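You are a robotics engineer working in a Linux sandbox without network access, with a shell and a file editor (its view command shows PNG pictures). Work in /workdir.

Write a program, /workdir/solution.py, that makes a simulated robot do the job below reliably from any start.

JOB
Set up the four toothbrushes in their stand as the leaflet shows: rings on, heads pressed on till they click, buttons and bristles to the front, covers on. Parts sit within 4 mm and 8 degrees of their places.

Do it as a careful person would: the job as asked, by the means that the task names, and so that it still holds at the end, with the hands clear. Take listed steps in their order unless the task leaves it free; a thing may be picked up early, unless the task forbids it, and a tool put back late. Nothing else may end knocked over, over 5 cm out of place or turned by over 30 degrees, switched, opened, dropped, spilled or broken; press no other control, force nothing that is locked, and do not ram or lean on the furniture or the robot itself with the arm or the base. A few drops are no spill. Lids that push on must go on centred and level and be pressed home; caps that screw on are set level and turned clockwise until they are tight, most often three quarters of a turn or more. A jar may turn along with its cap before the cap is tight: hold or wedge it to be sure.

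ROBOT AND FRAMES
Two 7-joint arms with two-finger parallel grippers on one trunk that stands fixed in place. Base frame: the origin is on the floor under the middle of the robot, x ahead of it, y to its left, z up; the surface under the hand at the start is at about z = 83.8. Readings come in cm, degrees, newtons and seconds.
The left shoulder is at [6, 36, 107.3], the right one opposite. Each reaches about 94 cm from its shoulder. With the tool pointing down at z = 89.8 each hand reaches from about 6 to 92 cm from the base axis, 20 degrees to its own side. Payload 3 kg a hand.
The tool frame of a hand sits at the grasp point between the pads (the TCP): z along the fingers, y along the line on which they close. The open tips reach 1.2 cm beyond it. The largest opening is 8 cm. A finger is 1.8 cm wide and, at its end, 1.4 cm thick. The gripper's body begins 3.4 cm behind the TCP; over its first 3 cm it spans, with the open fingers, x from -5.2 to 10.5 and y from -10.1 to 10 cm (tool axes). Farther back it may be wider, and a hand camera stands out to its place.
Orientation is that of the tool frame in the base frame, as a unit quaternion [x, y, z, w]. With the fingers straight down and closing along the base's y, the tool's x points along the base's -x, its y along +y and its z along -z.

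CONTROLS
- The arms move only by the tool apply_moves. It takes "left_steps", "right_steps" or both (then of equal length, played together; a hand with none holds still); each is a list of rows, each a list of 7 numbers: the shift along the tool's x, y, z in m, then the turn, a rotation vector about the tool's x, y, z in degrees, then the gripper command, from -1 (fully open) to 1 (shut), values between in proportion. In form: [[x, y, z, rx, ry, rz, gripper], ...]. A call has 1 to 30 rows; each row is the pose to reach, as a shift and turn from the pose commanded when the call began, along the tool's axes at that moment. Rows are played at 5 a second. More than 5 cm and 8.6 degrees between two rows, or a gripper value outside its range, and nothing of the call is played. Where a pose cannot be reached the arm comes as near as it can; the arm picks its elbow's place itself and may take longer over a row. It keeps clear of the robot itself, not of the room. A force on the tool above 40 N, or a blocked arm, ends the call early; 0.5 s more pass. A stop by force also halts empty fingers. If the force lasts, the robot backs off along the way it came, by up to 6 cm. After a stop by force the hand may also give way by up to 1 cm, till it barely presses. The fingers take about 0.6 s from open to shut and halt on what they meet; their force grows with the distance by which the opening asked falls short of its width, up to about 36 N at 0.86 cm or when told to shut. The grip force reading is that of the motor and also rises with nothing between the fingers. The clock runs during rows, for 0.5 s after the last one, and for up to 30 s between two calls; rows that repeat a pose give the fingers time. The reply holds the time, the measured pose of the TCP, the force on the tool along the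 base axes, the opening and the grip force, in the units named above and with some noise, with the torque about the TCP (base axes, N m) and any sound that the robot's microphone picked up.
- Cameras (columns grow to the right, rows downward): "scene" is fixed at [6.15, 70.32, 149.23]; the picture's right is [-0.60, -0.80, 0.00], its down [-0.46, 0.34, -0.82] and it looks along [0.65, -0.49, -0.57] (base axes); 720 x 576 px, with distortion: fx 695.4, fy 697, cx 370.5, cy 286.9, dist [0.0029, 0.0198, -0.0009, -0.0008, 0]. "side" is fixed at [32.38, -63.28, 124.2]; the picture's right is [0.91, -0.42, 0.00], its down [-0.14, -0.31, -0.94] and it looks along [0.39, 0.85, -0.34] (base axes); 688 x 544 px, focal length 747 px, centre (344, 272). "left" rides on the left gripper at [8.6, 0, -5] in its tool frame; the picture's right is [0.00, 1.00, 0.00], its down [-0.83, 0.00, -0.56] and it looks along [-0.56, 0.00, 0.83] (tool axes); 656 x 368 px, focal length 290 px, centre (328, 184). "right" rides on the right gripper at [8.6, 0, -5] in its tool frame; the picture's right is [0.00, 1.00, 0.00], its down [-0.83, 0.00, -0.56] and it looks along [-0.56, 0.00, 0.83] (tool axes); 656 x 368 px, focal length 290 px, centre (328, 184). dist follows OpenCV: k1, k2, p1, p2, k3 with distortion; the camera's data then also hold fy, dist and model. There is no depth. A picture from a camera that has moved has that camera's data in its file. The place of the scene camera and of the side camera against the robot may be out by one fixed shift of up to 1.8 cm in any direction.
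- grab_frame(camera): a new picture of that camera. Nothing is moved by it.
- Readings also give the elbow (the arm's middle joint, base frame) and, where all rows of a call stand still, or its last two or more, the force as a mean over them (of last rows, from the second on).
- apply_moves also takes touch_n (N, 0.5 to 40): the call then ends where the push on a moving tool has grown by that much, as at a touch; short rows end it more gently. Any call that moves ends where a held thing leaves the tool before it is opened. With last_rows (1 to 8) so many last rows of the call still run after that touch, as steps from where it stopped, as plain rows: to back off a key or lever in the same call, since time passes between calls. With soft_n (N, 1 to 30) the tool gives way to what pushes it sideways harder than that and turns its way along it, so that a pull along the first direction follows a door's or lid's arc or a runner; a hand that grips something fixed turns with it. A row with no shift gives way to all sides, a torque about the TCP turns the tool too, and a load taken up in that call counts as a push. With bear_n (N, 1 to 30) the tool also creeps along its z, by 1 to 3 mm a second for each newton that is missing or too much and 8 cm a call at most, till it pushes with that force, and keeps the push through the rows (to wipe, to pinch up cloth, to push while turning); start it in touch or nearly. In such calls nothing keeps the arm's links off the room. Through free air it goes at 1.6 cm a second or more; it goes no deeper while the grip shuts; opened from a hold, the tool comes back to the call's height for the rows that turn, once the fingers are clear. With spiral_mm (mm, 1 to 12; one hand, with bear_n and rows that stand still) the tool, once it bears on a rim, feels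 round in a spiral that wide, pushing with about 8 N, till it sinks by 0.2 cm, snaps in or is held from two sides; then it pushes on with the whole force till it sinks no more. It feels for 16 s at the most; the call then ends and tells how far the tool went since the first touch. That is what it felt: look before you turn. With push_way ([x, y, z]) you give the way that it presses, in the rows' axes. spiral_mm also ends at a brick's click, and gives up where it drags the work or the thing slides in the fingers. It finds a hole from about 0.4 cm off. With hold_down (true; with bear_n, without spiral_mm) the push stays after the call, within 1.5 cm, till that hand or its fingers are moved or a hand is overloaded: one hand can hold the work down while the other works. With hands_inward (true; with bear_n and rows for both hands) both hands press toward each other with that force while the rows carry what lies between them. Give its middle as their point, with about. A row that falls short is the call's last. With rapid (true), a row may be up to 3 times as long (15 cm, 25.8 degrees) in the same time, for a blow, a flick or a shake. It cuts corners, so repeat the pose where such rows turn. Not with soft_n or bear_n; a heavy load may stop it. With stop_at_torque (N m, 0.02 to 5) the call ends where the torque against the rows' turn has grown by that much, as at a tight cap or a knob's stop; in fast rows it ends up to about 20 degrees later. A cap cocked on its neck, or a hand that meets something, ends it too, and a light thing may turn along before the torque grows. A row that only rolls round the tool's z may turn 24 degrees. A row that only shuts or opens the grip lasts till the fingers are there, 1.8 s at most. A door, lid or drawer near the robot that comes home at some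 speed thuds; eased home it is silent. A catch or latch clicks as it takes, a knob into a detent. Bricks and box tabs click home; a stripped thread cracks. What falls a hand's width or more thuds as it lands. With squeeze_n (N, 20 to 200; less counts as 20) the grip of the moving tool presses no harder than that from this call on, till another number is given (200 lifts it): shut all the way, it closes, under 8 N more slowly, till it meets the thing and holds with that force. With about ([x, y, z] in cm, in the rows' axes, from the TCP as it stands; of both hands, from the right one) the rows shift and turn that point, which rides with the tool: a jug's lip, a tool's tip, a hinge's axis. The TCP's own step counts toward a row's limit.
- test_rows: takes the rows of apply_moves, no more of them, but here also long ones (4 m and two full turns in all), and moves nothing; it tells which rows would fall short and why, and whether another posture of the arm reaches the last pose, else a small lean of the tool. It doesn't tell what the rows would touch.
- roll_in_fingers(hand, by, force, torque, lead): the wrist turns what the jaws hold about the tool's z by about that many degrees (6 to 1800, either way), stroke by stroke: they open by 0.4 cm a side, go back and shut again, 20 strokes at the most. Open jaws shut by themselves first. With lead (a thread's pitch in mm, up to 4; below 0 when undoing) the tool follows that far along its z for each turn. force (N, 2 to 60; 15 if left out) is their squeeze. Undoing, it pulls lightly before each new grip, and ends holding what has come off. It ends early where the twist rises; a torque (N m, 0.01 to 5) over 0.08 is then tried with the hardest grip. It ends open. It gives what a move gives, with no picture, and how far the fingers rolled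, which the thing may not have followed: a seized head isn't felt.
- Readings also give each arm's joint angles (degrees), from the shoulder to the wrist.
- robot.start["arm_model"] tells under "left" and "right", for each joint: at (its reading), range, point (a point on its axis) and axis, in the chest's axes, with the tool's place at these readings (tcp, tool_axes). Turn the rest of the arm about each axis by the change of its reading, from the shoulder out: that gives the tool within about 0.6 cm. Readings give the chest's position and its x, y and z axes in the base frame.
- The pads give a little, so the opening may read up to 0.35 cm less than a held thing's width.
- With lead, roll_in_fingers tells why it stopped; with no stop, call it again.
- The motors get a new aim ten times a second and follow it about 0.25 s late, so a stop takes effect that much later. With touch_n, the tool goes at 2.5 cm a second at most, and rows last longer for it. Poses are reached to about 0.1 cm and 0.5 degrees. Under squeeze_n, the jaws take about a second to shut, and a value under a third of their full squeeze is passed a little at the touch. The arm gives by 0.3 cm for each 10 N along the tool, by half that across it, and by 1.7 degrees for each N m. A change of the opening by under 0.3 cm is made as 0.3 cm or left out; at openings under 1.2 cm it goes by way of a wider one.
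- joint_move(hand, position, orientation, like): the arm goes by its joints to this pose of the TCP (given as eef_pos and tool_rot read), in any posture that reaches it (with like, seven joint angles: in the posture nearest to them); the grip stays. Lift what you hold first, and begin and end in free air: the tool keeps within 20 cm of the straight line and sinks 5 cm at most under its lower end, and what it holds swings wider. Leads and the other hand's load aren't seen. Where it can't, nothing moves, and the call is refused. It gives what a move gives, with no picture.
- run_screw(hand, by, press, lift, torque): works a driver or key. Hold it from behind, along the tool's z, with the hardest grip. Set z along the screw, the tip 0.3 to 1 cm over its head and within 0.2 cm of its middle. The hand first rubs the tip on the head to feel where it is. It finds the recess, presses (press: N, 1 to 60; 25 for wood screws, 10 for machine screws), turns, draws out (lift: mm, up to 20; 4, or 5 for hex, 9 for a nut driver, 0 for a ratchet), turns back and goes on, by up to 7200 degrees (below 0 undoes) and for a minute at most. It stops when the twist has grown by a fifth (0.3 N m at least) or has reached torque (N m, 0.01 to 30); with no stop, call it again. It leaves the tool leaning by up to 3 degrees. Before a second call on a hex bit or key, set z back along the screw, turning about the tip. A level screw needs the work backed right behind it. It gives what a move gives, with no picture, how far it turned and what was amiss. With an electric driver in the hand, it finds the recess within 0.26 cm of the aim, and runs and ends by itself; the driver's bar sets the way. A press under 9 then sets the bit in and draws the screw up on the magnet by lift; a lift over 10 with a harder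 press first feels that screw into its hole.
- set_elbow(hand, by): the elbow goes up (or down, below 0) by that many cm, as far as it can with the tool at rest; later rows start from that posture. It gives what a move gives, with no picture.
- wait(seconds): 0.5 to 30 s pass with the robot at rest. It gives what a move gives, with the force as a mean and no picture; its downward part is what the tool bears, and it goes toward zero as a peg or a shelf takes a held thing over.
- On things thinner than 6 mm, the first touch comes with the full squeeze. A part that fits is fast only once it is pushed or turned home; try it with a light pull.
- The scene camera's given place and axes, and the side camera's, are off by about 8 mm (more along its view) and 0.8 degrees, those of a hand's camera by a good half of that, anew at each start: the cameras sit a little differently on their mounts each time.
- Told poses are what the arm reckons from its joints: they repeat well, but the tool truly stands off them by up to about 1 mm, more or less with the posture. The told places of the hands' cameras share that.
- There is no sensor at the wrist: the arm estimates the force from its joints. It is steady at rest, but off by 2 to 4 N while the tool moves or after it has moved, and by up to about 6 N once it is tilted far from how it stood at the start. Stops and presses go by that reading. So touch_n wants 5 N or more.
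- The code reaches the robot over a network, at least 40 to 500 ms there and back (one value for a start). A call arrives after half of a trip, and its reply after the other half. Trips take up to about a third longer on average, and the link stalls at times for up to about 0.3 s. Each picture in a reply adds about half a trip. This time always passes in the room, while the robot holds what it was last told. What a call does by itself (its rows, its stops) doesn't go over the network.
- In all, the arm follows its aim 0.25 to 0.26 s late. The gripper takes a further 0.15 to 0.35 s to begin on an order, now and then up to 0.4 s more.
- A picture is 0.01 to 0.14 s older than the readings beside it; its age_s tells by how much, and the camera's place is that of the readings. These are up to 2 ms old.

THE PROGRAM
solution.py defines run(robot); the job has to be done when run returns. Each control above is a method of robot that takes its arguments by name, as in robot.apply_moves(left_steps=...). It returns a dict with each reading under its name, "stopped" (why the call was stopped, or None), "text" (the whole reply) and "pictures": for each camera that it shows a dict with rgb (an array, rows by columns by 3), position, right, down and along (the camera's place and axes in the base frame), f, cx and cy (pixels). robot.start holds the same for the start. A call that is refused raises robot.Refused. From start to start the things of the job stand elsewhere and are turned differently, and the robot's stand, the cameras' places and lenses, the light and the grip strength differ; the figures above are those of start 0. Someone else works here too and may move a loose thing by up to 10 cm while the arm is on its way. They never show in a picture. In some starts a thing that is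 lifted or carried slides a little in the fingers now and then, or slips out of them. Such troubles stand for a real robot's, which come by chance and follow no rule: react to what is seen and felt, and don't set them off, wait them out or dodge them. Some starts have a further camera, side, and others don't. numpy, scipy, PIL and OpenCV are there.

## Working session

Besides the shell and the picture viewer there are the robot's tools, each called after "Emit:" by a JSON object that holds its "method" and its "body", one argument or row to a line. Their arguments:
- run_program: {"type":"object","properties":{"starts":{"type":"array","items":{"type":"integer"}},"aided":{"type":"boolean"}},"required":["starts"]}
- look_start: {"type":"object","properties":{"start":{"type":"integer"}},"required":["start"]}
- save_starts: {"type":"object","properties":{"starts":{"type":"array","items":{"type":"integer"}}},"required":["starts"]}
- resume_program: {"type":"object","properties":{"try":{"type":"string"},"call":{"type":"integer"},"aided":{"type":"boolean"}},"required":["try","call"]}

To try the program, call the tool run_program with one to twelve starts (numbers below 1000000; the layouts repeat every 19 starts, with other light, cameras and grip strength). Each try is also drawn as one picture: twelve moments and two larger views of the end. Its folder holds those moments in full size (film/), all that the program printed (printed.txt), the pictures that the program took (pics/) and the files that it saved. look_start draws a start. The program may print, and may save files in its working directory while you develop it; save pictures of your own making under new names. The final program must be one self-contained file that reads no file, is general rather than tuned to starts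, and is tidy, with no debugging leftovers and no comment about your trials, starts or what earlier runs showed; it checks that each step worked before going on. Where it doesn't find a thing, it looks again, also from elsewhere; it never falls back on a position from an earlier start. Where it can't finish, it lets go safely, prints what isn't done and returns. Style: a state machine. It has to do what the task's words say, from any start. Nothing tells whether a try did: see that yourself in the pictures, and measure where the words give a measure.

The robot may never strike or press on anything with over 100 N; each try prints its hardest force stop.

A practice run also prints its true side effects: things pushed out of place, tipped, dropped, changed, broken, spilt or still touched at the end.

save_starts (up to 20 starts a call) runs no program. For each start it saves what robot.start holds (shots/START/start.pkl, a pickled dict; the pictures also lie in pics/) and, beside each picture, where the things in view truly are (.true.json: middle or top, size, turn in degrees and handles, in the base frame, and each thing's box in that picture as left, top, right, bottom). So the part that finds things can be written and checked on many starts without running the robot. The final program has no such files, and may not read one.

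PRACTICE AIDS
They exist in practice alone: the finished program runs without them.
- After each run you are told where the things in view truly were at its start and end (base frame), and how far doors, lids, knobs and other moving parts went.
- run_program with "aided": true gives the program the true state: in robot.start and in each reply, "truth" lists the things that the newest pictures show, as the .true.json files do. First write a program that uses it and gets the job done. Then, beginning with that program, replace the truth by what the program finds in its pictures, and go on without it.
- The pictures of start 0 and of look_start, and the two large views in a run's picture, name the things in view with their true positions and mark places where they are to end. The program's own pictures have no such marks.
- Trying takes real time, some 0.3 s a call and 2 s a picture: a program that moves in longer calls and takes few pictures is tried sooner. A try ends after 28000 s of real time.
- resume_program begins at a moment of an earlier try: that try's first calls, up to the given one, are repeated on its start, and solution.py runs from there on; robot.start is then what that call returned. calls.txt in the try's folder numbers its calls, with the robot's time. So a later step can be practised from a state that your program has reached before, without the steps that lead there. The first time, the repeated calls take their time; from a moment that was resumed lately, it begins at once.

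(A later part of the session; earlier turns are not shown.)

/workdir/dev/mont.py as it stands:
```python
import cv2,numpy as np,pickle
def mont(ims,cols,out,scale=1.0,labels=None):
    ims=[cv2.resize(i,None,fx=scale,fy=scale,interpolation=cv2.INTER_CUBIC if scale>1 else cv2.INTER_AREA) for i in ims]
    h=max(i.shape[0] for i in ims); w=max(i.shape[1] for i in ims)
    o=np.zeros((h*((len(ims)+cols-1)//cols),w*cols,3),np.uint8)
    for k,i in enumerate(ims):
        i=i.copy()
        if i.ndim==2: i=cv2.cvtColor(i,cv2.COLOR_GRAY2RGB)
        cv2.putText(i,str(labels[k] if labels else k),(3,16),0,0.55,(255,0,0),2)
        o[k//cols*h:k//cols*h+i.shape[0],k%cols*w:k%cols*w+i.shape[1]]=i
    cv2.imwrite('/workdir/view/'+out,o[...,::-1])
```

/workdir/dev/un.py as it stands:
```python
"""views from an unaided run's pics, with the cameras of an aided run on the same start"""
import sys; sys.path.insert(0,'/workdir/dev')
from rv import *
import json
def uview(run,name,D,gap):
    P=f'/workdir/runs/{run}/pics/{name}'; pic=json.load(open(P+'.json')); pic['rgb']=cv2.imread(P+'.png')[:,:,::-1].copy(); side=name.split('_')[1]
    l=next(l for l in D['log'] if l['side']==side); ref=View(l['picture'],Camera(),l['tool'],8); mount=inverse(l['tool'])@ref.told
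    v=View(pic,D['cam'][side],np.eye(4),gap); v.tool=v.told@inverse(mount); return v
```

Emit:
{"method": "run_program", "body": {
  "starts": [134,136,137,138,139,140,142,143,144,145]
}}

```text
start 134: the program ran to its end; ended at 953 s after 376 calls; force stops 0; side effects: none; picture: runs/055_start134/film.png
truly, at the start (base frame, cm): toothbrush stand middle [78.5, 7.2, 85.6], turned -78.0 degrees; teal toothbrush handle middle [78.4, 31.1, 92.0], turned -85.0 degrees; yellow marker ring middle [68.8, 36.9, 85.0], turned -85.0 degrees; blue brush cover middle [69.9, -11.3, 85.8], turned -93.0 degrees; black toothbrush handle middle [77.2, 44.2, 92.0], turned -85.0 degrees; red marker ring middle [70.0, 23.7, 85.0], turned -85.0 degrees; blue brush cover middle [67.6, -18.7, 85.8], turned -160.0 degrees; pink toothbrush handle middle [78.9, 24.5, 92.0], turned -85.0 degrees; green marker ring middle [68.2, 43.4, 85.0], turned -85.0 degrees; blue brush cover middle [67.4, -26.0, 85.8], turned -56.0 degrees; purple toothbrush handle middle [77.8, 37.7, 92.0], turned -85.0 degrees; orange marker ring middle [69.4, 30.3, 85.0], turned -85.0 degrees; blue brush cover middle [69.0, -31.1, 85.8], turned -93.0 degrees; white brush head middle [78.8, -11.7, 88.2], turned -93.0 degrees; white brush head middle [78.5, -18.4, 88.2], turned -53.0 degrees; white brush head middle [78.2, -24.9, 88.2], turned -123.0 degrees
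truly, at the end (base frame, cm): toothbrush stand middle [78.5, 7.2, 85.6], turned -78.0 degrees; teal toothbrush handle middle [76.9, 14.5, 92.1], turned -78.0 degrees; yellow marker ring middle [76.8, 14.5, 97.1], turned -93.0 degrees; blue brush cover middle [76.6, 14.5, 103.8], turned -78.0 degrees; black toothbrush handle middle [78.0, 9.6, 92.1], turned -78.0 degrees; red marker ring middle [78.0, 9.7, 97.1], turned -94.0 degrees; blue brush cover middle [77.7, 9.5, 103.8], turned -78.0 degrees; pink toothbrush handle middle [79.0, 4.8, 92.1], turned -78.0 degrees; green marker ring middle [79.1, 4.8, 97.1], turned -80.0 degrees; blue brush cover middle [79.7, -0.2, 103.8], turned -78.0 degrees; purple toothbrush handle middle [80.0, -0.2, 92.1], turned -77.0 degrees; orange marker ring middle [80.0, -0.1, 97.1], turned -78.0 degrees; blue brush cover middle [78.7, 4.8, 103.8], turned -168.0 degrees; white brush head middle [76.8, 14.5, 101.1], turned -79.0 degrees; white brush head middle [77.9, 9.6, 101.1], turned -78.0 degrees; white brush head middle [78.9, 4.8, 101.1], turned -78.0 degrees
Setback: the pink handle slid in the fingers.
All four brushes are set up.

start 136: the program ran to its end; ended at 860 s after 343 calls; force stops 0; side effects: none; picture: runs/055_start136/film.png
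truly, at the start (base frame, cm): toothbrush stand middle [72.8, 11.8, 85.6], turned -101.0 degrees; teal toothbrush handle middle [72.0, 38.1, 92.0], turned -97.0 degrees; yellow marker ring middle [63.8, 45.8, 85.0], turned -97.0 degrees; blue brush cover middle [66.0, -7.7, 85.8], turned -96.0 degrees; black toothbrush handle middle [73.6, 51.2, 92.0], turned -97.0 degrees; red marker ring middle [62.2, 32.7, 85.0], turned -97.0 degrees; blue brush cover middle [65.2, -14.2, 85.8], turned -96.0 degrees; pink toothbrush handle middle [71.2, 31.6, 92.0], turned -97.0 degrees; green marker ring middle [64.6, 52.3, 85.0], turned -97.0 degrees; blue brush cover middle [64.5, -20.8, 85.8], turned -96.0 degrees; purple toothbrush handle middle [72.8, 44.7, 92.0], turned -97.0 degrees; orange marker ring middle [61.5, 37.7, 85.0], turned 27.0 degrees; blue brush cover middle [61.9, -26.8, 85.8], turned -92.0 degrees; white brush head middle [74.8, -8.7, 88.2], turned -96.0 degrees; white brush head middle [74.1, -15.3, 88.2], turned -56.0 degrees; white brush head middle [73.4, -21.8, 88.2], turned -126.0 degrees
truly, at the end (base frame, cm): toothbrush stand middle [72.8, 11.8, 85.6], turned -101.0 degrees; teal toothbrush handle middle [74.2, 19.3, 92.1], turned -100.0 degrees; yellow marker ring middle [74.2, 19.3, 97.1], turned -118.0 degrees; blue brush cover middle [74.0, 19.4, 103.8], turned -101.0 degrees; black toothbrush handle middle [73.3, 14.3, 92.1], turned -101.0 degrees; red marker ring middle [73.3, 14.3, 97.1], turned -133.0 degrees; blue brush cover middle [72.0, 9.6, 103.8], turned -100.0 degrees; pink toothbrush handle middle [72.3, 9.4, 92.1], turned -100.0 degrees; green marker ring middle [72.3, 9.4, 97.1], turned -141.0 degrees; blue brush cover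 middle [72.9, 14.3, 103.8], turned -101.0 degrees; purple toothbrush handle middle [71.4, 4.5, 92.1], turned -100.0 degrees; orange marker ring middle [71.4, 4.5, 97.1], turned -40.0 degrees; blue brush cover middle [71.0, 4.6, 103.8], turned -101.0 degrees; white brush head middle [74.2, 19.3, 101.1], turned -100.0 degrees; white brush head middle [73.2, 14.3, 101.1], turned -101.0 degrees; white brush head middle [72.2, 9.4, 101.1], turned -101.0 degrees
Setback: the black handle slid in the fingers.
All four brushes are set up.

start 137: the program ran to its end; ended at 714 s after 297 calls; force stops 0; side effects: none; picture: runs/055_start137/film.png
truly, at the start (base frame, cm): toothbrush stand middle [72.8, 6.7, 85.6], turned -82.0 degrees; teal toothbrush handle middle [78.3, 31.2, 92.0], turned -98.0 degrees; yellow marker ring middle [70.3, 39.0, 85.0], turned -98.0 degrees; blue brush cover middle [72.6, -10.2, 85.8], turned 22.0 degrees; black toothbrush handle middle [80.1, 44.3, 92.0], turned -98.0 degrees; red marker ring middle [68.5, 25.9, 85.0], turned -98.0 degrees; blue brush cover middle [70.2, -17.2, 85.8], turned -93.0 degrees; pink toothbrush handle middle [77.4, 24.6, 92.0], turned -98.0 degrees; green marker ring middle [71.2, 45.5, 85.0], turned -98.0 degrees; blue brush cover middle [71.4, -25.8, 85.8], turned -103.0 degrees; purple toothbrush handle middle [79.2, 37.7, 92.0], turned -98.0 degrees; orange marker ring middle [69.4, 32.4, 85.0], turned -98.0 degrees; blue brush cover middle [69.5, -30.4, 85.8], turned -93.0 degrees; white brush head middle [79.5, -11.2, 88.2], turned -93.0 degrees; white brush head middle [79.2, -17.8, 88.2], turned -53.0 degrees; white brush head middle [78.8, -24.3, 88.2], turned -123.0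 degrees
truly, at the end (base frame, cm): toothbrush stand middle [72.8, 6.7, 85.6], turned -82.0 degrees; teal toothbrush handle middle [71.8, 14.2, 92.1], turned -81.0 degrees; yellow marker ring middle [71.8, 14.1, 97.1], turned -126.0 degrees; blue brush cover middle [72.8, 4.2, 103.8], turned 7.0 degrees; black toothbrush handle middle [72.4, 9.3, 92.1], turned -82.0 degrees; red marker ring middle [72.4, 9.3, 97.1], turned -98.0 degrees; blue brush cover middle [71.4, 14.2, 103.8], turned -81.0 degrees; pink toothbrush handle middle [73.1, 4.3, 92.1], turned -82.0 degrees; green marker ring middle [73.1, 4.2, 97.1], turned -130.0 degrees; blue brush cover middle [72.0, 9.2, 103.8], turned -173.0 degrees; purple toothbrush handle middle [73.8, -0.7, 92.1], turned -82.0 degrees; orange marker ring middle [73.8, -0.7, 97.1], turned -123.0 degrees; blue brush cover middle [73.5, -0.7, 103.8], turned -81.0 degrees; white brush head middle [71.7, 14.2, 101.1], turned -82.0 degrees; white brush head middle [73.7, -0.7, 101.1], turned -82.0 degrees; white brush head middle [72.3, 9.3, 101.1], turned -82.0 degrees
All four brushes are set up.

start 138: the program ran to its end; ended at 728 s after 295 calls; force stops 0; side effects: none; picture: runs/055_start138/film.png
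truly, at the start (base frame, cm): toothbrush stand middle [75.7, 27.6, 85.6], turned -71.0 degrees; teal toothbrush handle middle [77.0, 51.6, 92.0], turned -98.0 degrees; yellow marker ring middle [69.0, 59.3, 85.0], turned -98.0 degrees; blue brush cover middle [70.6, 10.6, 85.8], turned -96.0 degrees; black toothbrush handle middle [78.8, 64.7, 92.0], turned -98.0 degrees; red marker ring middle [67.2, 46.2, 85.0], turned -98.0 degrees; blue brush cover middle [69.9, 4.0, 85.8], turned -96.0 degrees; pink toothbrush handle middle [76.2, 45.0, 92.0], turned -98.0 degrees; green marker ring middle [69.9, 65.9, 85.0], turned -98.0 degrees; blue brush cover middle [69.2, -2.5, 85.8], turned -96.0 degrees; purple toothbrush handle middle [77.9, 58.1, 92.0], turned -98.0 degrees; orange marker ring middle [68.1, 52.8, 85.0], turned -98.0 degrees; blue brush cover middle [68.5, -9.1, 85.8], turned -96.0 degrees; white brush head middle [79.5, 9.6, 88.2], turned -96.0 degrees; white brush head middle [78.8, 3.0, 88.2], turned -56.0 degrees; white brush head middle [78.1, -3.5, 88.2], turned -126.0 degrees
truly, at the end (base frame, cm): toothbrush stand middle [75.7, 27.6, 85.6], turned -71.0 degrees; teal toothbrush handle middle [73.3, 34.7, 92.1], turned -72.0 degrees; yellow marker ring middle [73.3, 34.7, 97.1], turned -109.0 degrees; blue brush cover middle [76.2, 25.1, 103.8], turned -72.0 degrees; black toothbrush handle middle [74.9, 29.9, 92.1], turned -72.0 degrees; red marker ring middle [75.0, 30.0, 97.1], turned -117.0 degrees; blue brush cover middle [74.6, 29.8, 103.8], turned -72.0 degrees; pink toothbrush handle middle [76.5, 25.2, 92.1], turned -72.0 degrees; green marker ring middle [76.5, 25.2, 97.1], turned -132.0 degrees; blue brush cover middle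 [72.9, 34.6, 103.8], turned -72.0 degrees; purple toothbrush handle middle [78.0, 20.5, 92.1], turned -71.0 degrees; orange marker ring middle [78.0, 20.5, 97.1], turned -123.0 degrees; blue brush cover middle [77.6, 20.3, 103.8], turned -70.0 degrees; white brush head middle [76.4, 25.2, 101.1], turned -72.0 degrees; white brush head middle [77.9, 20.5, 101.1], turned -71.0 degrees; white brush head middle [74.8, 29.9, 101.1], turned -71.0 degrees
All four brushes are set up.

start 139: the program ran to its end; ended at 795 s after 335 calls; force stops 0; side effects: none; picture: runs/055_start139/film.png
truly, at the start (base frame, cm): toothbrush stand middle [77.0, 7.3, 85.6], turned -112.0 degrees; teal toothbrush handle middle [81.0, 31.1, 92.0], turned -92.0 degrees; yellow marker ring middle [72.3, 38.0, 85.0], turned -92.0 degrees; blue brush cover middle [73.4, -10.0, 85.8], turned -94.0 degrees; black toothbrush handle middle [81.5, 44.3, 92.0], turned -92.0 degrees; red marker ring middle [71.8, 24.8, 85.0], turned -92.0 degrees; blue brush cover middle [73.0, -16.6, 85.8], turned -94.0 degrees; pink toothbrush handle middle [80.8, 24.5, 92.0], turned -92.0 degrees; green marker ring middle [70.7, 43.3, 85.0], turned -34.0 degrees; blue brush cover middle [72.5, -23.2, 85.8], turned -94.0 degrees; purple toothbrush handle middle [81.3, 37.7, 92.0], turned -92.0 degrees; orange marker ring middle [72.0, 31.4, 85.0], turned -92.0 degrees; blue brush cover middle [72.1, -29.8, 85.8], turned -94.0 degrees; white brush head middle [82.3, -10.6, 88.2], turned -94.0 degrees; white brush head middle [81.9, -17.3, 88.2], turned -54.0 degrees; white brush head middle [81.4, -23.8, 88.2], turned -124.0 degrees
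truly, at the end (base frame, cm): toothbrush stand middle [77.0, 7.3, 85.6], turned -112.0 degrees; teal toothbrush handle middle [79.7, 14.2, 92.1], turned -112.0 degrees; yellow marker ring middle [79.7, 14.3, 97.1], turned -122.0 degrees; blue brush cover middle [79.5, 14.3, 103.8], turned 158.0 degrees; black toothbrush handle middle [77.9, 9.7, 92.1], turned -112.0 degrees; red marker ring middle [77.8, 9.7, 97.1], turned -109.0 degrees; blue brush cover middle [77.5, 9.9, 103.8], turned -111.0 degrees; pink toothbrush handle middle [76.1, 5.0, 92.1], turned -111.0 degrees; green marker ring middle [76.1, 5.0, 97.1], turned -77.0 degrees; blue brush cover middle [75.8, 5.0, 103.8], turned -112.0 degrees; purple toothbrush handle middle [74.3, 0.3, 92.1], turned -111.0 degrees; orange marker ring middle [74.3, 0.4, 97.1], turned -101.0 degrees; blue brush cover middle [73.9, 0.4, 103.8], turned -22.0 degrees; white brush head middle [79.6, 14.3, 101.1], turned -111.0 degrees; white brush head middle [77.8, 9.7, 101.1], turned -111.0 degrees; white brush head middle [74.2, 0.4, 101.1], turned -111.0 degrees
All four brushes are set up.

start 140: the program ran to its end; ended at 1378 s after 498 calls; force stops 0; side effects: none; picture: runs/055_start140/film.png
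truly, at the start (base frame, cm): toothbrush stand middle [74.7, 5.2, 85.6], turned -87.0 degrees; teal toothbrush handle middle [71.9, 30.4, 92.0], turned -85.0 degrees; yellow marker ring middle [62.3, 36.2, 85.0], turned -85.0 degrees; blue brush cover middle [63.0, -13.7, 85.8], turned -90.0 degrees; black toothbrush handle middle [70.6, 43.6, 92.0], turned -85.0 degrees; red marker ring middle [63.5, 23.0, 85.0], turned -85.0 degrees; blue brush cover middle [61.4, -18.5, 85.8], turned 78.0 degrees; pink toothbrush handle middle [72.5, 23.9, 92.0], turned -85.0 degrees; green marker ring middle [61.7, 42.7, 85.0], turned -85.0 degrees; blue brush cover middle [63.1, -26.9, 85.8], turned -90.0 degrees; purple toothbrush handle middle [71.2, 37.0, 92.0], turned -85.0 degrees; orange marker ring middle [62.9, 29.6, 85.0], turned -85.0 degrees; blue brush cover middle [63.1, -33.5, 85.8], turned -90.0 degrees; white brush head middle [72.0, -13.7, 88.2], turned -90.0 degrees; white brush head middle [72.0, -20.4, 88.2], turned -50.0 degrees; white brush head middle [72.0, -26.9, 88.2], turned -120.0 degrees
truly, at the end (base frame, cm): toothbrush stand middle [74.7, 5.2, 85.6], turned -87.0 degrees; teal toothbrush handle middle [74.3, 12.6, 92.1], turned -87.0 degrees; yellow marker ring middle [74.3, 12.6, 97.1], turned -101.0 degrees; blue brush cover middle [73.9, 12.6, 103.8], turned -87.0 degrees; black toothbrush handle middle [74.6, 7.7, 92.1], turned -87.0 degrees; red marker ring middle [74.6, 7.7, 97.1], turned -105.0 degrees; blue brush cover middle [74.4, 7.8, 103.8], turned -178.0 degrees; pink toothbrush handle middle [74.9, 2.7, 92.1], turned -87.0 degrees; green marker ring middle [74.9, 2.7, 97.1], turned -112.0 degrees; blue brush cover middle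 [74.5, 2.7, 103.8], turned -177.0 degrees; purple toothbrush handle middle [75.1, -2.3, 92.1], turned -86.0 degrees; orange marker ring middle [75.1, -2.3, 97.1], turned -148.0 degrees; blue brush cover middle [74.8, -2.3, 103.8], turned -87.0 degrees; white brush head middle [75.0, -2.4, 101.1], turned -87.0 degrees; white brush head middle [74.2, 12.6, 101.1], turned -87.0 degrees; white brush head middle [74.9, 2.7, 101.1], turned -87.0 degrees
Setback: the pink handle slid in the fingers.
Setback: the purple handle slid in the fingers.
Setback: the teal handle slid in the fingers.
Setback: the head slipped out of the fingers.
All four brushes are set up.

start 142: the program ran to its end; ended at 1050 s after 377 calls; force stops 0; side effects: none; picture: runs/055_start142/film.png
truly, at the start (base frame, cm): toothbrush stand middle [73.9, 5.1, 85.6], turned 2.0 degrees; teal toothbrush handle middle [76.9, 30.8, 92.0], turned -88.0 degrees; yellow marker ring middle [67.7, 37.1, 85.0], turned -88.0 degrees; blue brush cover middle [69.5, -13.3, 85.8], turned -85.0 degrees; black toothbrush handle middle [76.5, 44.0, 92.0], turned -88.0 degrees; red marker ring middle [68.1, 23.9, 85.0], turned -88.0 degrees; blue brush cover middle [70.1, -19.9, 85.8], turned -85.0 degrees; pink toothbrush handle middle [77.1, 24.2, 92.0], turned -88.0 degrees; green marker ring middle [67.6, 43.7, 85.0], turned -88.0 degrees; blue brush cover middle [70.0, -28.4, 85.8], turned 101.0 degrees; purple toothbrush handle middle [76.7, 37.4, 92.0], turned -88.0 degrees; orange marker ring middle [67.9, 30.5, 85.0], turned -88.0 degrees; blue brush cover middle [71.3, -33.0, 85.8], turned -85.0 degrees; white brush head middle [78.3, -12.5, 88.2], turned -85.0 degrees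; white brush head middle [79.0, -19.1, 88.2], turned -45.0 degrees; white brush head middle [79.6, -25.6, 88.2], turned -115.0 degrees
truly, at the end (base frame, cm): toothbrush stand middle [73.9, 5.1, 85.6], turned 2.0 degrees; teal toothbrush handle middle [66.4, 4.8, 92.1], turned -1.0 degrees; yellow marker ring middle [66.4, 4.8, 97.1], turned -113.0 degrees; blue brush cover middle [81.3, 5.0, 103.8], turned -89.0 degrees; black toothbrush handle middle [71.4, 5.0, 92.1], turned 0.0 degrees; red marker ring middle [71.5, 5.0, 97.1], turned -109.0 degrees; blue brush cover middle [71.3, 4.6, 103.8], turned -89.0 degrees; pink toothbrush handle middle [76.4, 5.1, 92.1], turned 2.0 degrees; green marker ring middle [72.8, 20.1, 84.8], turned -118.0 degrees; blue brush cover middle [70.0, -28.5, 85.8], turned 100.0 degrees; purple toothbrush handle middle [81.4, 5.4, 92.1], turned 3.0 degrees; orange marker ring middle [81.4, 5.4, 97.1], turned -161.0 degrees; blue brush cover middle [66.3, 4.5, 103.8], turned -179.0 degrees; white brush head middle [78.3, -12.5, 88.2], turned -85.0 degrees; white brush head middle [71.4, 4.9, 101.1], turned 1.0 degrees; white brush head middle [81.4, 5.3, 101.1], turned 4.0 degrees
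Setback: the green ring slid in the fingers.
Setback: the green ring slipped out of the fingers.
Setback: no ring that is still needed was found within reach.
Setback: no ring that is still needed was found within reach.
Not done: the ring of brush 3 from the left isn't fitted.
Not done: the head of brush 3 from the left isn't fitted.
Not done: the cover of brush 3 from the left isn't fitted.

start 143: the program ran to its end; ended at 789 s after 315 calls; force stops 0; side effects: none; picture: runs/055_start143/film.png
truly, at the start (base frame, cm): toothbrush stand middle [78.1, 11.6, 85.6], turned -98.0 degrees; teal toothbrush handle middle [76.1, 35.4, 92.0], turned -90.0 degrees; yellow marker ring middle [67.1, 42.0, 85.0], turned -90.0 degrees; blue brush cover middle [68.3, -4.8, 85.8], turned -92.0 degrees; black toothbrush handle middle [76.1, 48.6, 92.0], turned -90.0 degrees; red marker ring middle [67.9, 27.0, 85.0], turned 150.0 degrees; blue brush cover middle [68.1, -11.4, 85.8], turned -92.0 degrees; pink toothbrush handle middle [76.1, 28.8, 92.0], turned -90.0 degrees; green marker ring middle [66.7, 50.5, 85.0], turned 48.0 degrees; blue brush cover middle [67.8, -18.0, 85.8], turned -92.0 degrees; purple toothbrush handle middle [76.1, 42.0, 92.0], turned -90.0 degrees; orange marker ring middle [67.1, 35.4, 85.0], turned -90.0 degrees; blue brush cover middle [67.6, -24.6, 85.8], turned -92.0 degrees; white brush head middle [77.2, -5.1, 88.2], turned -92.0 degrees; white brush head middle [77.0, -11.8, 88.2], turned -52.0 degrees; white brush head middle [76.7, -18.3, 88.2], turned -122.0 degrees
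truly, at the end (base frame, cm): toothbrush stand middle [78.1, 11.6, 85.6], turned -98.0 degrees; teal toothbrush handle middle [79.2, 19.0, 92.1], turned -98.0 degrees; yellow marker ring middle [79.1, 19.0, 97.1], turned -109.0 degrees; blue brush cover middle [78.9, 19.0, 103.8], turned -99.0 degrees; black toothbrush handle middle [78.4, 14.1, 92.1], turned -97.0 degrees; red marker ring middle [78.4, 14.1, 97.1], turned 178.0 degrees; blue brush cover middle [77.4, 9.2, 103.8], turned -98.0 degrees; pink toothbrush handle middle [77.7, 9.1, 92.1], turned -98.0 degrees; green marker ring middle [77.7, 9.1, 97.1], turned -59.0 degrees; blue brush cover middle [78.2, 14.1, 103.8], turned -99.0 degrees; purple toothbrush handle middle [77.0, 4.1, 92.1], turned -98.0 degrees; orange marker ring middle [77.0, 4.1, 97.1], turned -112.0 degrees; blue brush cover middle [76.7, 4.2, 103.8], turned 172.0 degrees; white brush head middle [79.1, 19.0, 101.1], turned -99.0 degrees; white brush head middle [78.3, 14.1, 101.1], turned -98.0 degrees; white brush head middle [77.6, 9.1, 101.1], turned -99.0 degrees
All four brushes are set up.

start 144: the program ran to its end; ended at 865 s after 312 calls; force stops 0; side effects: none; picture: runs/055_start144/film.png
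truly, at the start (base frame, cm): toothbrush stand middle [73.8, 26.5, 85.6], turned -98.0 degrees; teal toothbrush handle middle [79.7, 49.8, 92.0], turned -93.0 degrees; yellow marker ring middle [71.1, 56.9, 85.0], turned -93.0 degrees; blue brush cover middle [69.4, 7.7, 85.8], turned -94.0 degrees; black toothbrush handle middle [80.4, 63.0, 92.0], turned -93.0 degrees; red marker ring middle [68.8, 42.1, 85.0], turned -107.0 degrees; blue brush cover middle [68.9, 1.1, 85.8], turned -94.0 degrees; pink toothbrush handle middle [79.3, 43.2, 92.0], turned -93.0 degrees; green marker ring middle [71.4, 63.5, 85.0], turned -93.0 degrees; blue brush cover middle [68.4, -5.5, 85.8], turned -94.0 degrees; purple toothbrush handle middle [80.1, 56.4, 92.0], turned -93.0 degrees; orange marker ring middle [70.7, 50.3, 85.0], turned -93.0 degrees; blue brush cover middle [68.0, -12.1, 85.8], turned -94.0 degrees; white brush head middle [78.3, 7.0, 88.2], turned -94.0 degrees; white brush head middle [77.8, 0.4, 88.2], turned -54.0 degrees; white brush head middle [77.4, -6.1, 88.2], turned -124.0 degrees
truly, at the end (base frame, cm): toothbrush stand middle [73.8, 26.5, 85.6], turned -98.0 degrees; teal toothbrush handle middle [74.8, 34.0, 92.1], turned -97.0 degrees; yellow marker ring middle [74.8, 34.0, 97.1], turned -118.0 degrees; blue brush cover middle [73.8, 29.2, 103.8], turned -98.0 degrees; black toothbrush handle middle [74.2, 29.1, 92.1], turned -98.0 degrees; red marker ring middle [74.2, 29.1, 97.1], turned 172.0 degrees; blue brush cover middle [74.4, 34.1, 103.8], turned -97.0 degrees; pink toothbrush handle middle [73.5, 24.0, 92.1], turned -98.0 degrees; green marker ring middle [73.5, 24.1, 97.1], turned -117.0 degrees; blue brush cover middle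 [73.1, 24.1, 103.8], turned -98.0 degrees; purple toothbrush handle middle [72.9, 19.1, 92.1], turned -98.0 degrees; orange marker ring middle [72.9, 19.1, 97.1], turned -117.0 degrees; blue brush cover middle [72.5, 19.1, 103.8], turned -97.0 degrees; white brush head middle [73.4, 24.0, 101.1], turned -98.0 degrees; white brush head middle [72.8, 19.1, 101.1], turned -97.0 degrees; white brush head middle [74.1, 29.1, 101.1], turned -98.0 degrees
All four brushes are set up.

start 145: the program ran to its end; ended at 894 s after 334 calls; force stops 0; side effects: none; picture: runs/055_start145/film.png
truly, at the start (base frame, cm): toothbrush stand middle [74.6, 21.4, 85.6], turned -60.0 degrees; teal toothbrush handle middle [76.5, 50.1, 92.0], turned -87.0 degrees; yellow marker ring middle [67.2, 56.1, 85.0], turned -87.0 degrees; blue brush cover middle [70.6, 3.3, 85.8], turned -93.0 degrees; black toothbrush handle middle [75.8, 63.2, 92.0], turned -87.0 degrees; red marker ring middle [67.9, 43.0, 85.0], turned -87.0 degrees; blue brush cover middle [70.2, -3.3, 85.8], turned -93.0 degrees; pink toothbrush handle middle [76.9, 43.5, 92.0], turned -87.0 degrees; green marker ring middle [66.2, 60.6, 85.0], turned 110.0 degrees; blue brush cover middle [67.8, -11.2, 85.8], turned -55.0 degrees; purple toothbrush handle middle [76.2, 56.7, 92.0], turned -87.0 degrees; orange marker ring middle [65.7, 48.7, 85.0], turned -16.0 degrees; blue brush cover middle [68.0, -18.2, 85.8], turned 133.0 degrees; white brush head middle [79.5, 2.8, 88.2], turned -93.0 degrees; white brush head middle [79.2, -3.9, 88.2], turned -53.0 degrees; white brush head middle [78.8, -10.3, 88.2], turned -123.0 degrees
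truly, at the end (base frame, cm): toothbrush stand middle [74.6, 21.4, 85.6], turned -60.0 degrees; teal toothbrush handle middle [70.9, 27.8, 92.1], turned -60.0 degrees; yellow marker ring middle [70.9, 27.8, 97.1], turned -110.0 degrees; blue brush cover middle [70.6, 27.8, 103.8], turned -60.0 degrees; black toothbrush handle middle [73.4, 23.6, 92.1], turned -59.0 degrees; red marker ring middle [73.3, 23.6, 97.1], turned -101.0 degrees; blue brush cover middle [73.2, 23.4, 103.8], turned -59.0 degrees; pink toothbrush handle middle [76.0, 19.2, 92.1], turned -60.0 degrees; green marker ring middle [75.9, 19.2, 97.1], turned 50.0 degrees; blue brush cover middle [75.6, 19.0, 103.8], turned 30.0 degrees; purple toothbrush handle middle [78.5, 14.9, 92.1], turned -59.0 degrees; orange marker ring middle [78.4, 14.9, 97.1], turned -47.0 degrees; blue brush cover middle [78.2, 14.8, 103.8], turned -151.0 degrees; white brush head middle [70.8, 27.8, 101.1], turned -59.0 degrees; white brush head middle [73.3, 23.5, 101.1], turned -57.0 degrees; white brush head middle [75.9, 19.2, 101.1], turned -60.0 degrees
All four brushes are set up.
```

```bash
cd /workdir && ls runs/055_start142 && cat runs/055_start142/printed.txt && cmp solution.py dev/fallback_055.py && echo same
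```

```text
calls.txt
film
film.png
pics
printed.txt
solution.py
Setback: the green ring slid in the fingers.
Setback: the green ring slipped out of the fingers.
Setback: no ring that is still needed was found within reach.
Setback: no ring that is still needed was found within reach.
Not done: the ring of brush 3 from the left isn't fitted.
Not done: the head of brush 3 from the left isn't fitted.
Not done: the cover of brush 3 from the left isn't fitted.
same
```

View /workdir/runs/055_start142/film.png

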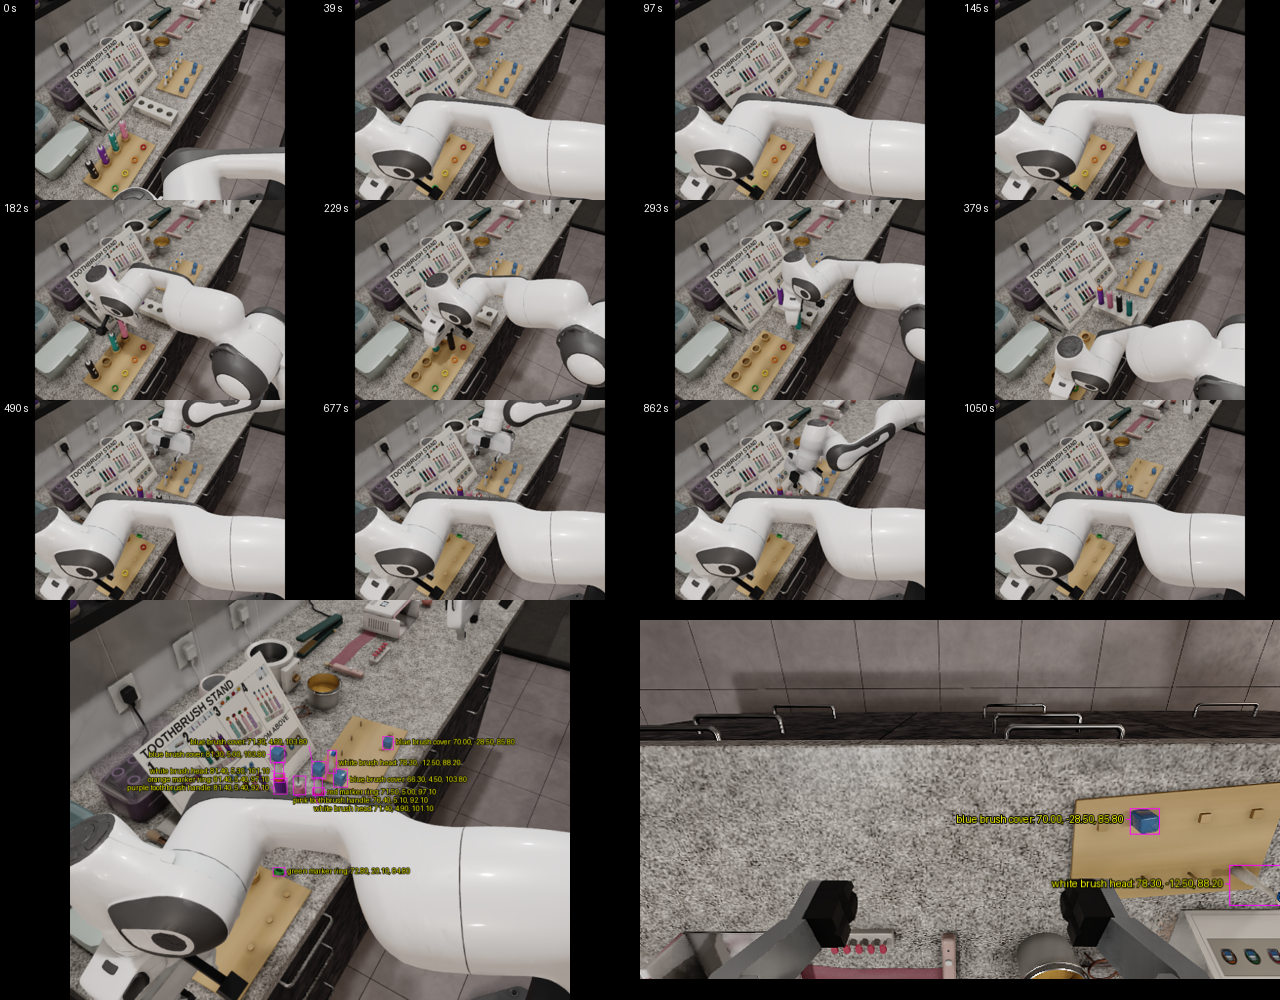

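```bash
cd /workdir && python3 dev/judge.py <<'E'
134: stand [78.5, 7.2, 85.6] -78; teal [76.9, 14.5, 92.1] -78; yellow [76.8, 14.5, 97.1] -93; cover [76.6, 14.5, 103.8] -78; black [78.0, 9.6, 92.1] -78; red [78.0, 9.7, 97.1] -94; cover [77.7, 9.5, 103.8] -78; pink [79.0, 4.8, 92.1] -78; green [79.1, 4.8, 97.1] -80; cover [79.7, -0.2, 103.8] -78; purple [80.0, -0.2, 92.1] -77; orange [80.0, -0.1, 97.1] -78; cover [78.7, 4.8, 103.8] -168; head [76.8, 14.5, 101.1] -79; head [77.9, 9.6, 101.1] -78; head [78.9, 4.8, 101.1] -78
136: stand [72.8, 11.8, 85.6] -101; teal [74.2, 19.3, 92.1] -100; yellow [74.2, 19.3, 97.1] -118; cover [74.0, 19.4, 103.8] -101; black [73.3, 14.3, 92.1] -101; red [73.3, 14.3, 97.1] -133; cover [72.0, 9.6, 103.8] -100; pink [72.3, 9.4, 92.1] -100; green [72.3, 9.4, 97.1] -141; cover [72.9, 14.3, 103.8] -101; purple [71.4, 4.5, 92.1] -100; orange [71.4, 4.5, 97.1] -40; cover [71.0, 4.6, 103.8] -101; head [74.2, 19.3, 101.1] -100; head [73.2, 14.3, 101.1] -101; head [72.2, 9.4, 101.1] -101
137: stand [72.8, 6.7, 85.6] -82; teal [71.8, 14.2, 92.1] -81; yellow [71.8, 14.1, 97.1] -126; cover [72.8, 4.2, 103.8] 7; black [72.4, 9.3, 92.1] -82; red [72.4, 9.3, 97.1] -98; cover [71.4, 14.2, 103.8] -81; pink [73.1, 4.3, 92.1] -82; green [73.1, 4.2, 97.1] -130; cover [72.0, 9.2, 103.8] -173; purple [73.8, -0.7, 92.1] -82; orange [73.8, -0.7, 97.1] -123; cover [73.5, -0.7, 103.8] -81; head [71.7, 14.2, 101.1] -82; head [73.7, -0.7, 101.1] -82; head [72.3, 9.3, 101.1] -82
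138: stand [75.7, 27.6, 85.6] -71; teal [73.3, 34.7, 92.1] -72; yellow [73.3, 34.7, 97.1] -109; cover [76.2, 25.1, 103.8] -72; black [74.9, 29.9, 92.1] -72; red [75.0, 30.0, 97.1] -117; cover [74.6, 29.8, 103.8] -72; pink [76.5, 25.2, 92.1] -72; green [76.5, 25.2, 97.1] -132; cover [72.9, 34.6, 103.8] -72; purple [78.0, 20.5, 92.1] -71; orange [78.0, 20.5, 97.1] -123; cover [77.6, 20.3, 103.8] -70; head [76.4, 25.2, 101.1] -72; head [77.9, 20.5, 101.1] -71; head [74.8, 29.9, 101.1] -71
139: stand [77.0, 7.3, 85.6] -112; teal [79.7, 14.2, 92.1] -112; yellow [79.7, 14.3, 97.1] -122; cover [79.5, 14.3, 103.8] 158; black [77.9, 9.7, 92.1] -112; red [77.8, 9.7, 97.1] -109; cover [77.5, 9.9, 103.8] -111; pink [76.1, 5.0, 92.1] -111; green [76.1, 5.0, 97.1] -77; cover [75.8, 5.0, 103.8] -112; purple [74.3, 0.3, 92.1] -111; orange [74.3, 0.4, 97.1] -101; cover [73.9, 0.4, 103.8] -22; head [79.6, 14.3, 101.1] -111; head [77.8, 9.7, 101.1] -111; head [74.2, 0.4, 101.1] -111
140: stand [74.7, 5.2, 85.6] -87; teal [74.3, 12.6, 92.1] -87; yellow [74.3, 12.6, 97.1] -101; cover [73.9, 12.6, 103.8] -87; black [74.6, 7.7, 92.1] -87; red [74.6, 7.7, 97.1] -105; cover [74.4, 7.8, 103.8] -178; pink [74.9, 2.7, 92.1] -87; green [74.9, 2.7, 97.1] -112; cover [74.5, 2.7, 103.8] -177; purple [75.1, -2.3, 92.1] -86; orange [75.1, -2.3, 97.1] -148; cover [74.8, -2.3, 103.8] -87; head [75.0, -2.4, 101.1] -87; head [74.2, 12.6, 101.1] -87; head [74.9, 2.7, 101.1] -87
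143: stand [78.1, 11.6, 85.6] -98; teal [79.2, 19.0, 92.1] -98; yellow [79.1, 19.0, 97.1] -109; cover [78.9, 19.0, 103.8] -99; black [78.4, 14.1, 92.1] -97; red [78.4, 14.1, 97.1] 178; cover [77.4, 9.2, 103.8] -98; pink [77.7, 9.1, 92.1] -98; green [77.7, 9.1, 97.1] -59; cover [78.2, 14.1, 103.8] -99; purple [77.0, 4.1, 92.1] -98; orange [77.0, 4.1, 97.1] -112; cover [76.7, 4.2, 103.8] 172; head [79.1, 19.0, 101.1] -99; head [78.3, 14.1, 101.1] -98; head [77.6, 9.1, 101.1] -99
144: stand [73.8, 26.5, 85.6] -98; teal [74.8, 34.0, 92.1] -97; yellow [74.8, 34.0, 97.1] -118; cover [73.8, 29.2, 103.8] -98; black [74.2, 29.1, 92.1] -98; red [74.2, 29.1, 97.1] 172; cover [74.4, 34.1, 103.8] -97; pink [73.5, 24.0, 92.1] -98; green [73.5, 24.1, 97.1] -117; cover [73.1, 24.1, 103.8] -98; purple [72.9, 19.1, 92.1] -98; orange [72.9, 19.1, 97.1] -117; cover [72.5, 19.1, 103.8] -97; head [73.4, 24.0, 101.1] -98; head [72.8, 19.1, 101.1] -97; head [74.1, 29.1, 101.1] -98
145: stand [74.6, 21.4, 85.6] -60; teal [70.9, 27.8, 92.1] -60; yellow [70.9, 27.8, 97.1] -110; cover [70.6, 27.8, 103.8] -60; black [73.4, 23.6, 92.1] -59; red [73.3, 23.6, 97.1] -101; cover [73.2, 23.4, 103.8] -59; pink [76.0, 19.2, 92.1] -60; green [75.9, 19.2, 97.1] 50; cover [75.6, 19.0, 103.8] 30; purple [78.5, 14.9, 92.1] -59; orange [78.4, 14.9, 97.1] -47; cover [78.2, 14.8, 103.8] -151; head [70.8, 27.8, 101.1] -59; head [73.3, 23.5, 101.1] -57; head [75.9, 19.2, 101.1] -60
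E
```

```text
134 handle n4 0.9mm 1deg ring n4 1.5mm 0deg cover n4 1.1mm 0deg head n3 0.8mm 1deg
136 handle n4 1.4mm 1deg ring n4 1.4mm 0deg cover n4 2.0mm 1deg head n3 1.3mm 1deg
137 handle n4 1.3mm 1deg ring n4 1.3mm 0deg cover n4 1.7mm 1deg head n3 1.6mm 0deg
138 handle n4 1.4mm 1deg ring n4 1.4mm 0deg cover n4 2.8mm 1deg head n3 1.8mm 1deg
139 handle n4 1.2mm 1deg ring n4 1.6mm 0deg cover n4 2.3mm 1deg head n3 1.5mm 1deg
140 handle n4 0.9mm 1deg ring n4 0.9mm 0deg cover n4 1.8mm 1deg head n3 1.4mm 0deg
143 handle n4 0.9mm 1deg ring n4 0.9mm 0deg cover n4 0.9mm 1deg head n3 0.9mm 1deg
144 handle n4 1.5mm 1deg ring n4 1.5mm 0deg cover n4 2.0mm 1deg head n3 1.2mm 1deg
145 handle n4 1.5mm 1deg ring n4 1.1mm 0deg cover n4 1.2mm 1deg head n3 1.1mm 3deg
```

View /workdir/runs/055_start140/film.png

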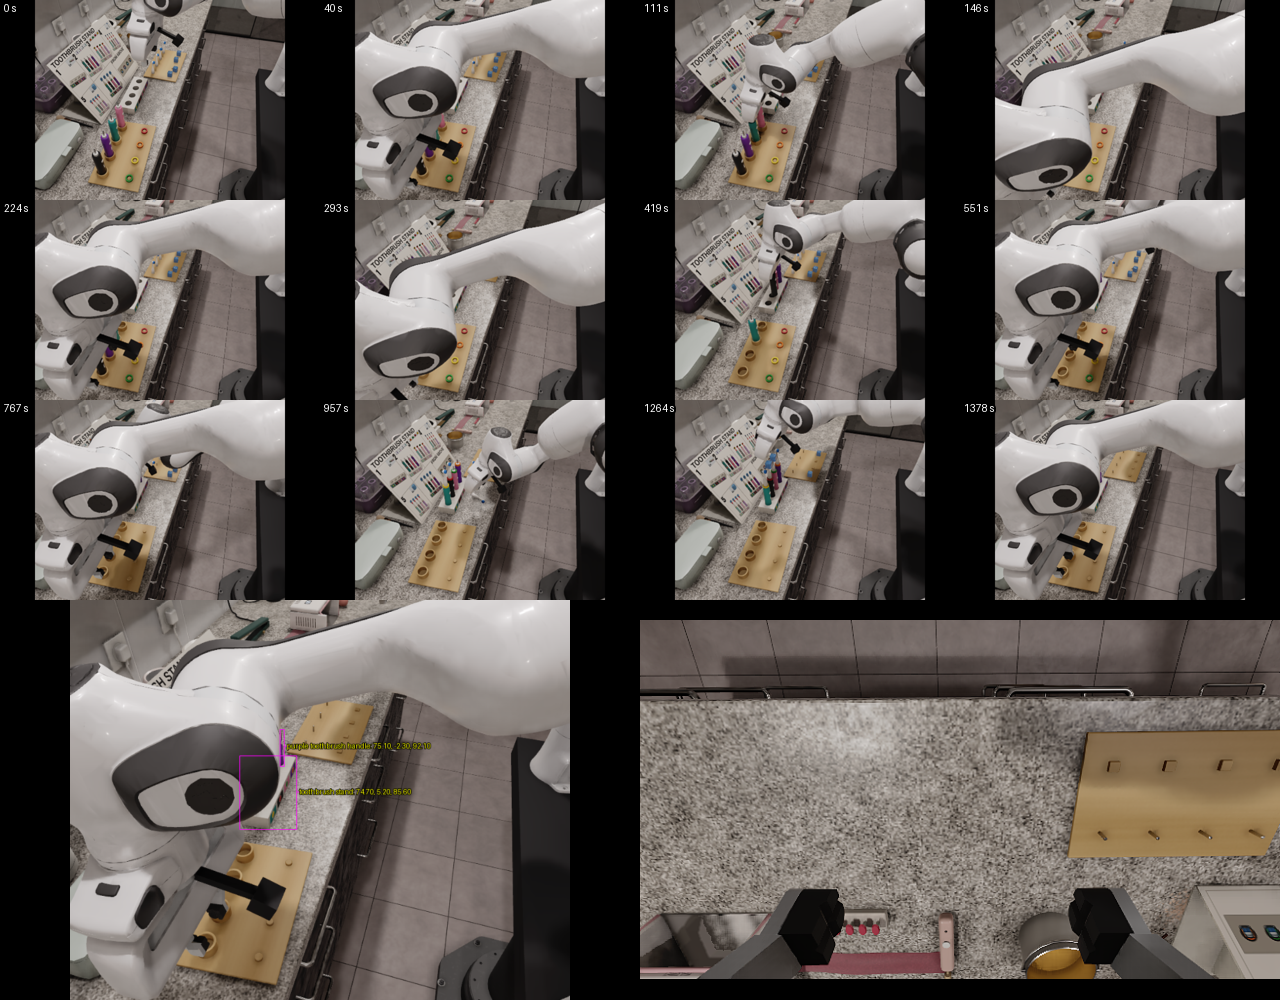

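```bash
cd /workdir && cat dev/ua.py && cat dev/a125.py && cat dev/pm.py && sed -n 95,215p runs/055_start142/calls.txt | cut -c1-110
```

```text
"""an unaided run's pictures, calibrated offline: U(run).view('321l')"""
import sys; sys.path.insert(0,'/workdir/dev')
from rv import *
import json, os
MOUNT=pose((8.6,0,-5),Rotation.from_matrix(np.column_stack([(0,1,0),(-.829,0,-.559),(-.559,0,.829)])).as_matrix())
class U:
    def __init__(s,run):
        s.run=run; s.cam={'l':Camera(),'r':Camera()}; s.names=sorted(f[:3]+f[4] for f in os.listdir(f'/workdir/runs/{run}/pics') if f.endswith(('left.png','right.png')) and f[:3]!='000')
        p=f'/workdir/runs/{run}/cal.pkl'; s.room=Room()
        if os.path.exists(p): C,G,T=pickle.load(open(p,'rb'))
        else:
            V=[s.view(n) for n in s.names[:12]]
            for c in s.cam.values(): s.room.ground.add_points(calibrate([v for v in V if v.camera is c]))
            take_stock(s.room,V); g=s.room.ground; g.backdrop=find_backdrop(triangulate(V),g.height,max(t.place[0] for t in s.room.things()))
            C,G,T={k:(c.error,c.gain) for k,c in s.cam.items()},dict(vars(g)),[(t.kind,t.colour,t.frame,t.slot) for t in s.room.things()]
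            pickle.dump((C,G,T),open(p,'wb'))
        for k,(e,g) in C.items(): s.cam[k].error,s.cam[k].gain=e,g
        s.room=R=Room(); vars(R.ground).update(G); R.stand=Thing(*T[0]); R.parts=[Thing(*t) for t in T[1:]]; R.note_posts()
    def fit_all(s,*kinds):
        R=s.room
        for kind in kinds:
            for sl in SLOTS:
                p=next(p for p in R.loose(kind) if p.colour==R.colours[kind][sl]); p.frame=R.seat(kind,sl); p.slot=sl
    def view(s,n,gap=8):
        P=f"/workdir/runs/{s.run}/pics/{n[:-1]}_{'left' if n[-1]=='l' else 'right'}"; pic=json.load(open(P+'.json')); pic['rgb']=cv2.imread(P+'.png')[:,:,::-1].copy()
        v=View(pic,s.cam[n[-1]],np.eye(4),gap); v.tool=v.told@inverse(MOUNT); return v
from un import *
D=load('049_start125'); n=len(D['log'])
R,a,v=state(D,n-1)
R.parts=[p for p in R.parts if not (p.kind=='cover' and p.slot==3)]
print('backdrop',R.ground.backdrop,'edge',R.ground.edge,'height',R.ground.height)
names=[f'{k}_left' for k in (377,379,381,383,385,387)]+[f'{k}_right' for k in (390,394,396,398,400,402,404) if k!=390]
V=[uview('048_start125',k,D,8) for k in names]
print(take_stock(R,V)); print([(str(p),p.frame[:3,3].round(1),p.in_doubt) for p in R.parts if p.slot is None])
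P=np.array([84.5,1.0,84.9]); print('walls',R.ground.from_walls(P[None]))
pickle.dump([(p.kind,p.colour,p.frame,p.slot) for p in R.parts],open('/tmp/p125.pkl','wb'))
"""pm.py run cols scale names.. -> view/m.png"""
import sys; sys.path.insert(0,'/workdir/dev')
from mont import *
run,cols,sc=sys.argv[1],int(sys.argv[2]),float(sys.argv[3])
ims=[cv2.imread(f"/workdir/runs/{run}/pics/{n[:-1]}_{'left' if n[-1]=='l' else 'right'}.png")[...,::-1] for n in sys.argv[4:]]
mont(ims,cols,'m.png',sc,sys.argv[4:])
95 275.3 s apply_moves
96 275.5 s grab_frame
97 276.8 s apply_moves
98 281.2 s apply_moves
99 283.3 s apply_moves
100 284.5 s apply_moves
101 286.2 s apply_moves
102 293.3 s apply_moves
103 297.9 s apply_moves
104 299.1 s apply_moves
105 299.3 s grab_frame
106 300.9 s apply_moves
107 304.0 s apply_moves
108 305.5 s apply_moves
109 307.1 s apply_moves
110 307.3 s grab_frame
111 314.0 s apply_moves
112 320.7 s apply_moves
113 321.9 s apply_moves
114 322.2 s grab_frame
115 333.6 s apply_moves
116 334.8 s apply_moves
117 340.0 s apply_moves
118 340.2 s grab_frame
119 341.6 s apply_moves
120 344.9 s apply_moves
121 346.9 s apply_moves
122 348.0 s apply_moves
123 349.3 s apply_moves
124 357.7 s apply_moves
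125 359.9 s apply_moves
126 360.1 s grab_frame
127 361.4 s apply_moves
128 364.4 s apply_moves
129 366.2 s apply_moves
130 367.6 s apply_moves
131 368.8 s apply_moves
132 369.0 s grab_frame
133 378.7 s apply_moves
134 379.9 s apply_moves
135 380.1 s grab_frame
136 381.4 s apply_moves
137 384.8 s apply_moves
138 387.0 s apply_moves
139 388.1 s apply_moves
140 389.4 s apply_moves
141 396.5 s apply_moves
142 396.7 s grab_frame
143 398.1 s apply_moves
144 400.0 s apply_moves
145 401.2 s apply_moves
146 407.9 s apply_moves
147 408.1 s grab_frame
148 410.8 s apply_moves
149 411.1 s grab_frame
150 415.0 s apply_moves
151 415.2 s grab_frame
152 419.0 s apply_moves
153 419.2 s grab_frame
154 422.9 s apply_moves
155 423.1 s grab_frame
156 426.7 s apply_moves
157 427.0 s grab_frame
158 432.4 s apply_moves
159 433.6 s apply_moves
160 436.3 s apply_moves
161 436.5 s grab_frame
162 439.2 s apply_moves
163 439.5 s grab_frame
164 443.2 s apply_moves
165 443.5 s grab_frame
166 447.0 s apply_moves
167 447.3 s grab_frame
168 451.0 s apply_moves
169 451.2 s grab_frame
170 454.8 s apply_moves
171 455.0 s grab_frame
172 490.3 s apply_moves
173 490.5 s grab_frame
174 504.7 s apply_moves
175 505.9 s apply_moves
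176 512.1 s apply_moves
177 512.4 s grab_frame
178 513.7 s apply_moves
179 517.0 s apply_moves
180 519.0 s apply_moves
181 520.2 s apply_moves
182 521.5 s apply_moves
183 528.5 s apply_moves
184 529.6 s apply_moves
185 529.9 s grab_frame
186 531.2 s apply_moves
187 534.3 s apply_moves
188 536.0 s apply_moves
189 537.4 s apply_moves
190 537.7 s grab_frame
191 550.0 s apply_moves
192 551.1 s apply_moves
193 551.4 s grab_frame
194 552.6 s apply_moves
195 556.0 s apply_moves
196 558.0 s apply_moves
197 559.6 s apply_moves
198 561.0 s apply_moves
199 569.1 s apply_moves
200 571.7 s apply_moves
201 571.9 s grab_frame
202 573.4 s apply_moves
203 576.4 s apply_moves
204 578.0 s apply_moves
205 579.3 s apply_moves
206 580.5 s apply_moves
207 580.7 s grab_frame
208 593.9 s apply_moves
209 595.0 s apply_moves
210 595.3 s grab_frame
211 598.0 s apply_moves
212 598.3 s grab_frame
213 602.0 s apply_moves
214 602.2 s grab_frame
215 606.0 s apply_moves
```

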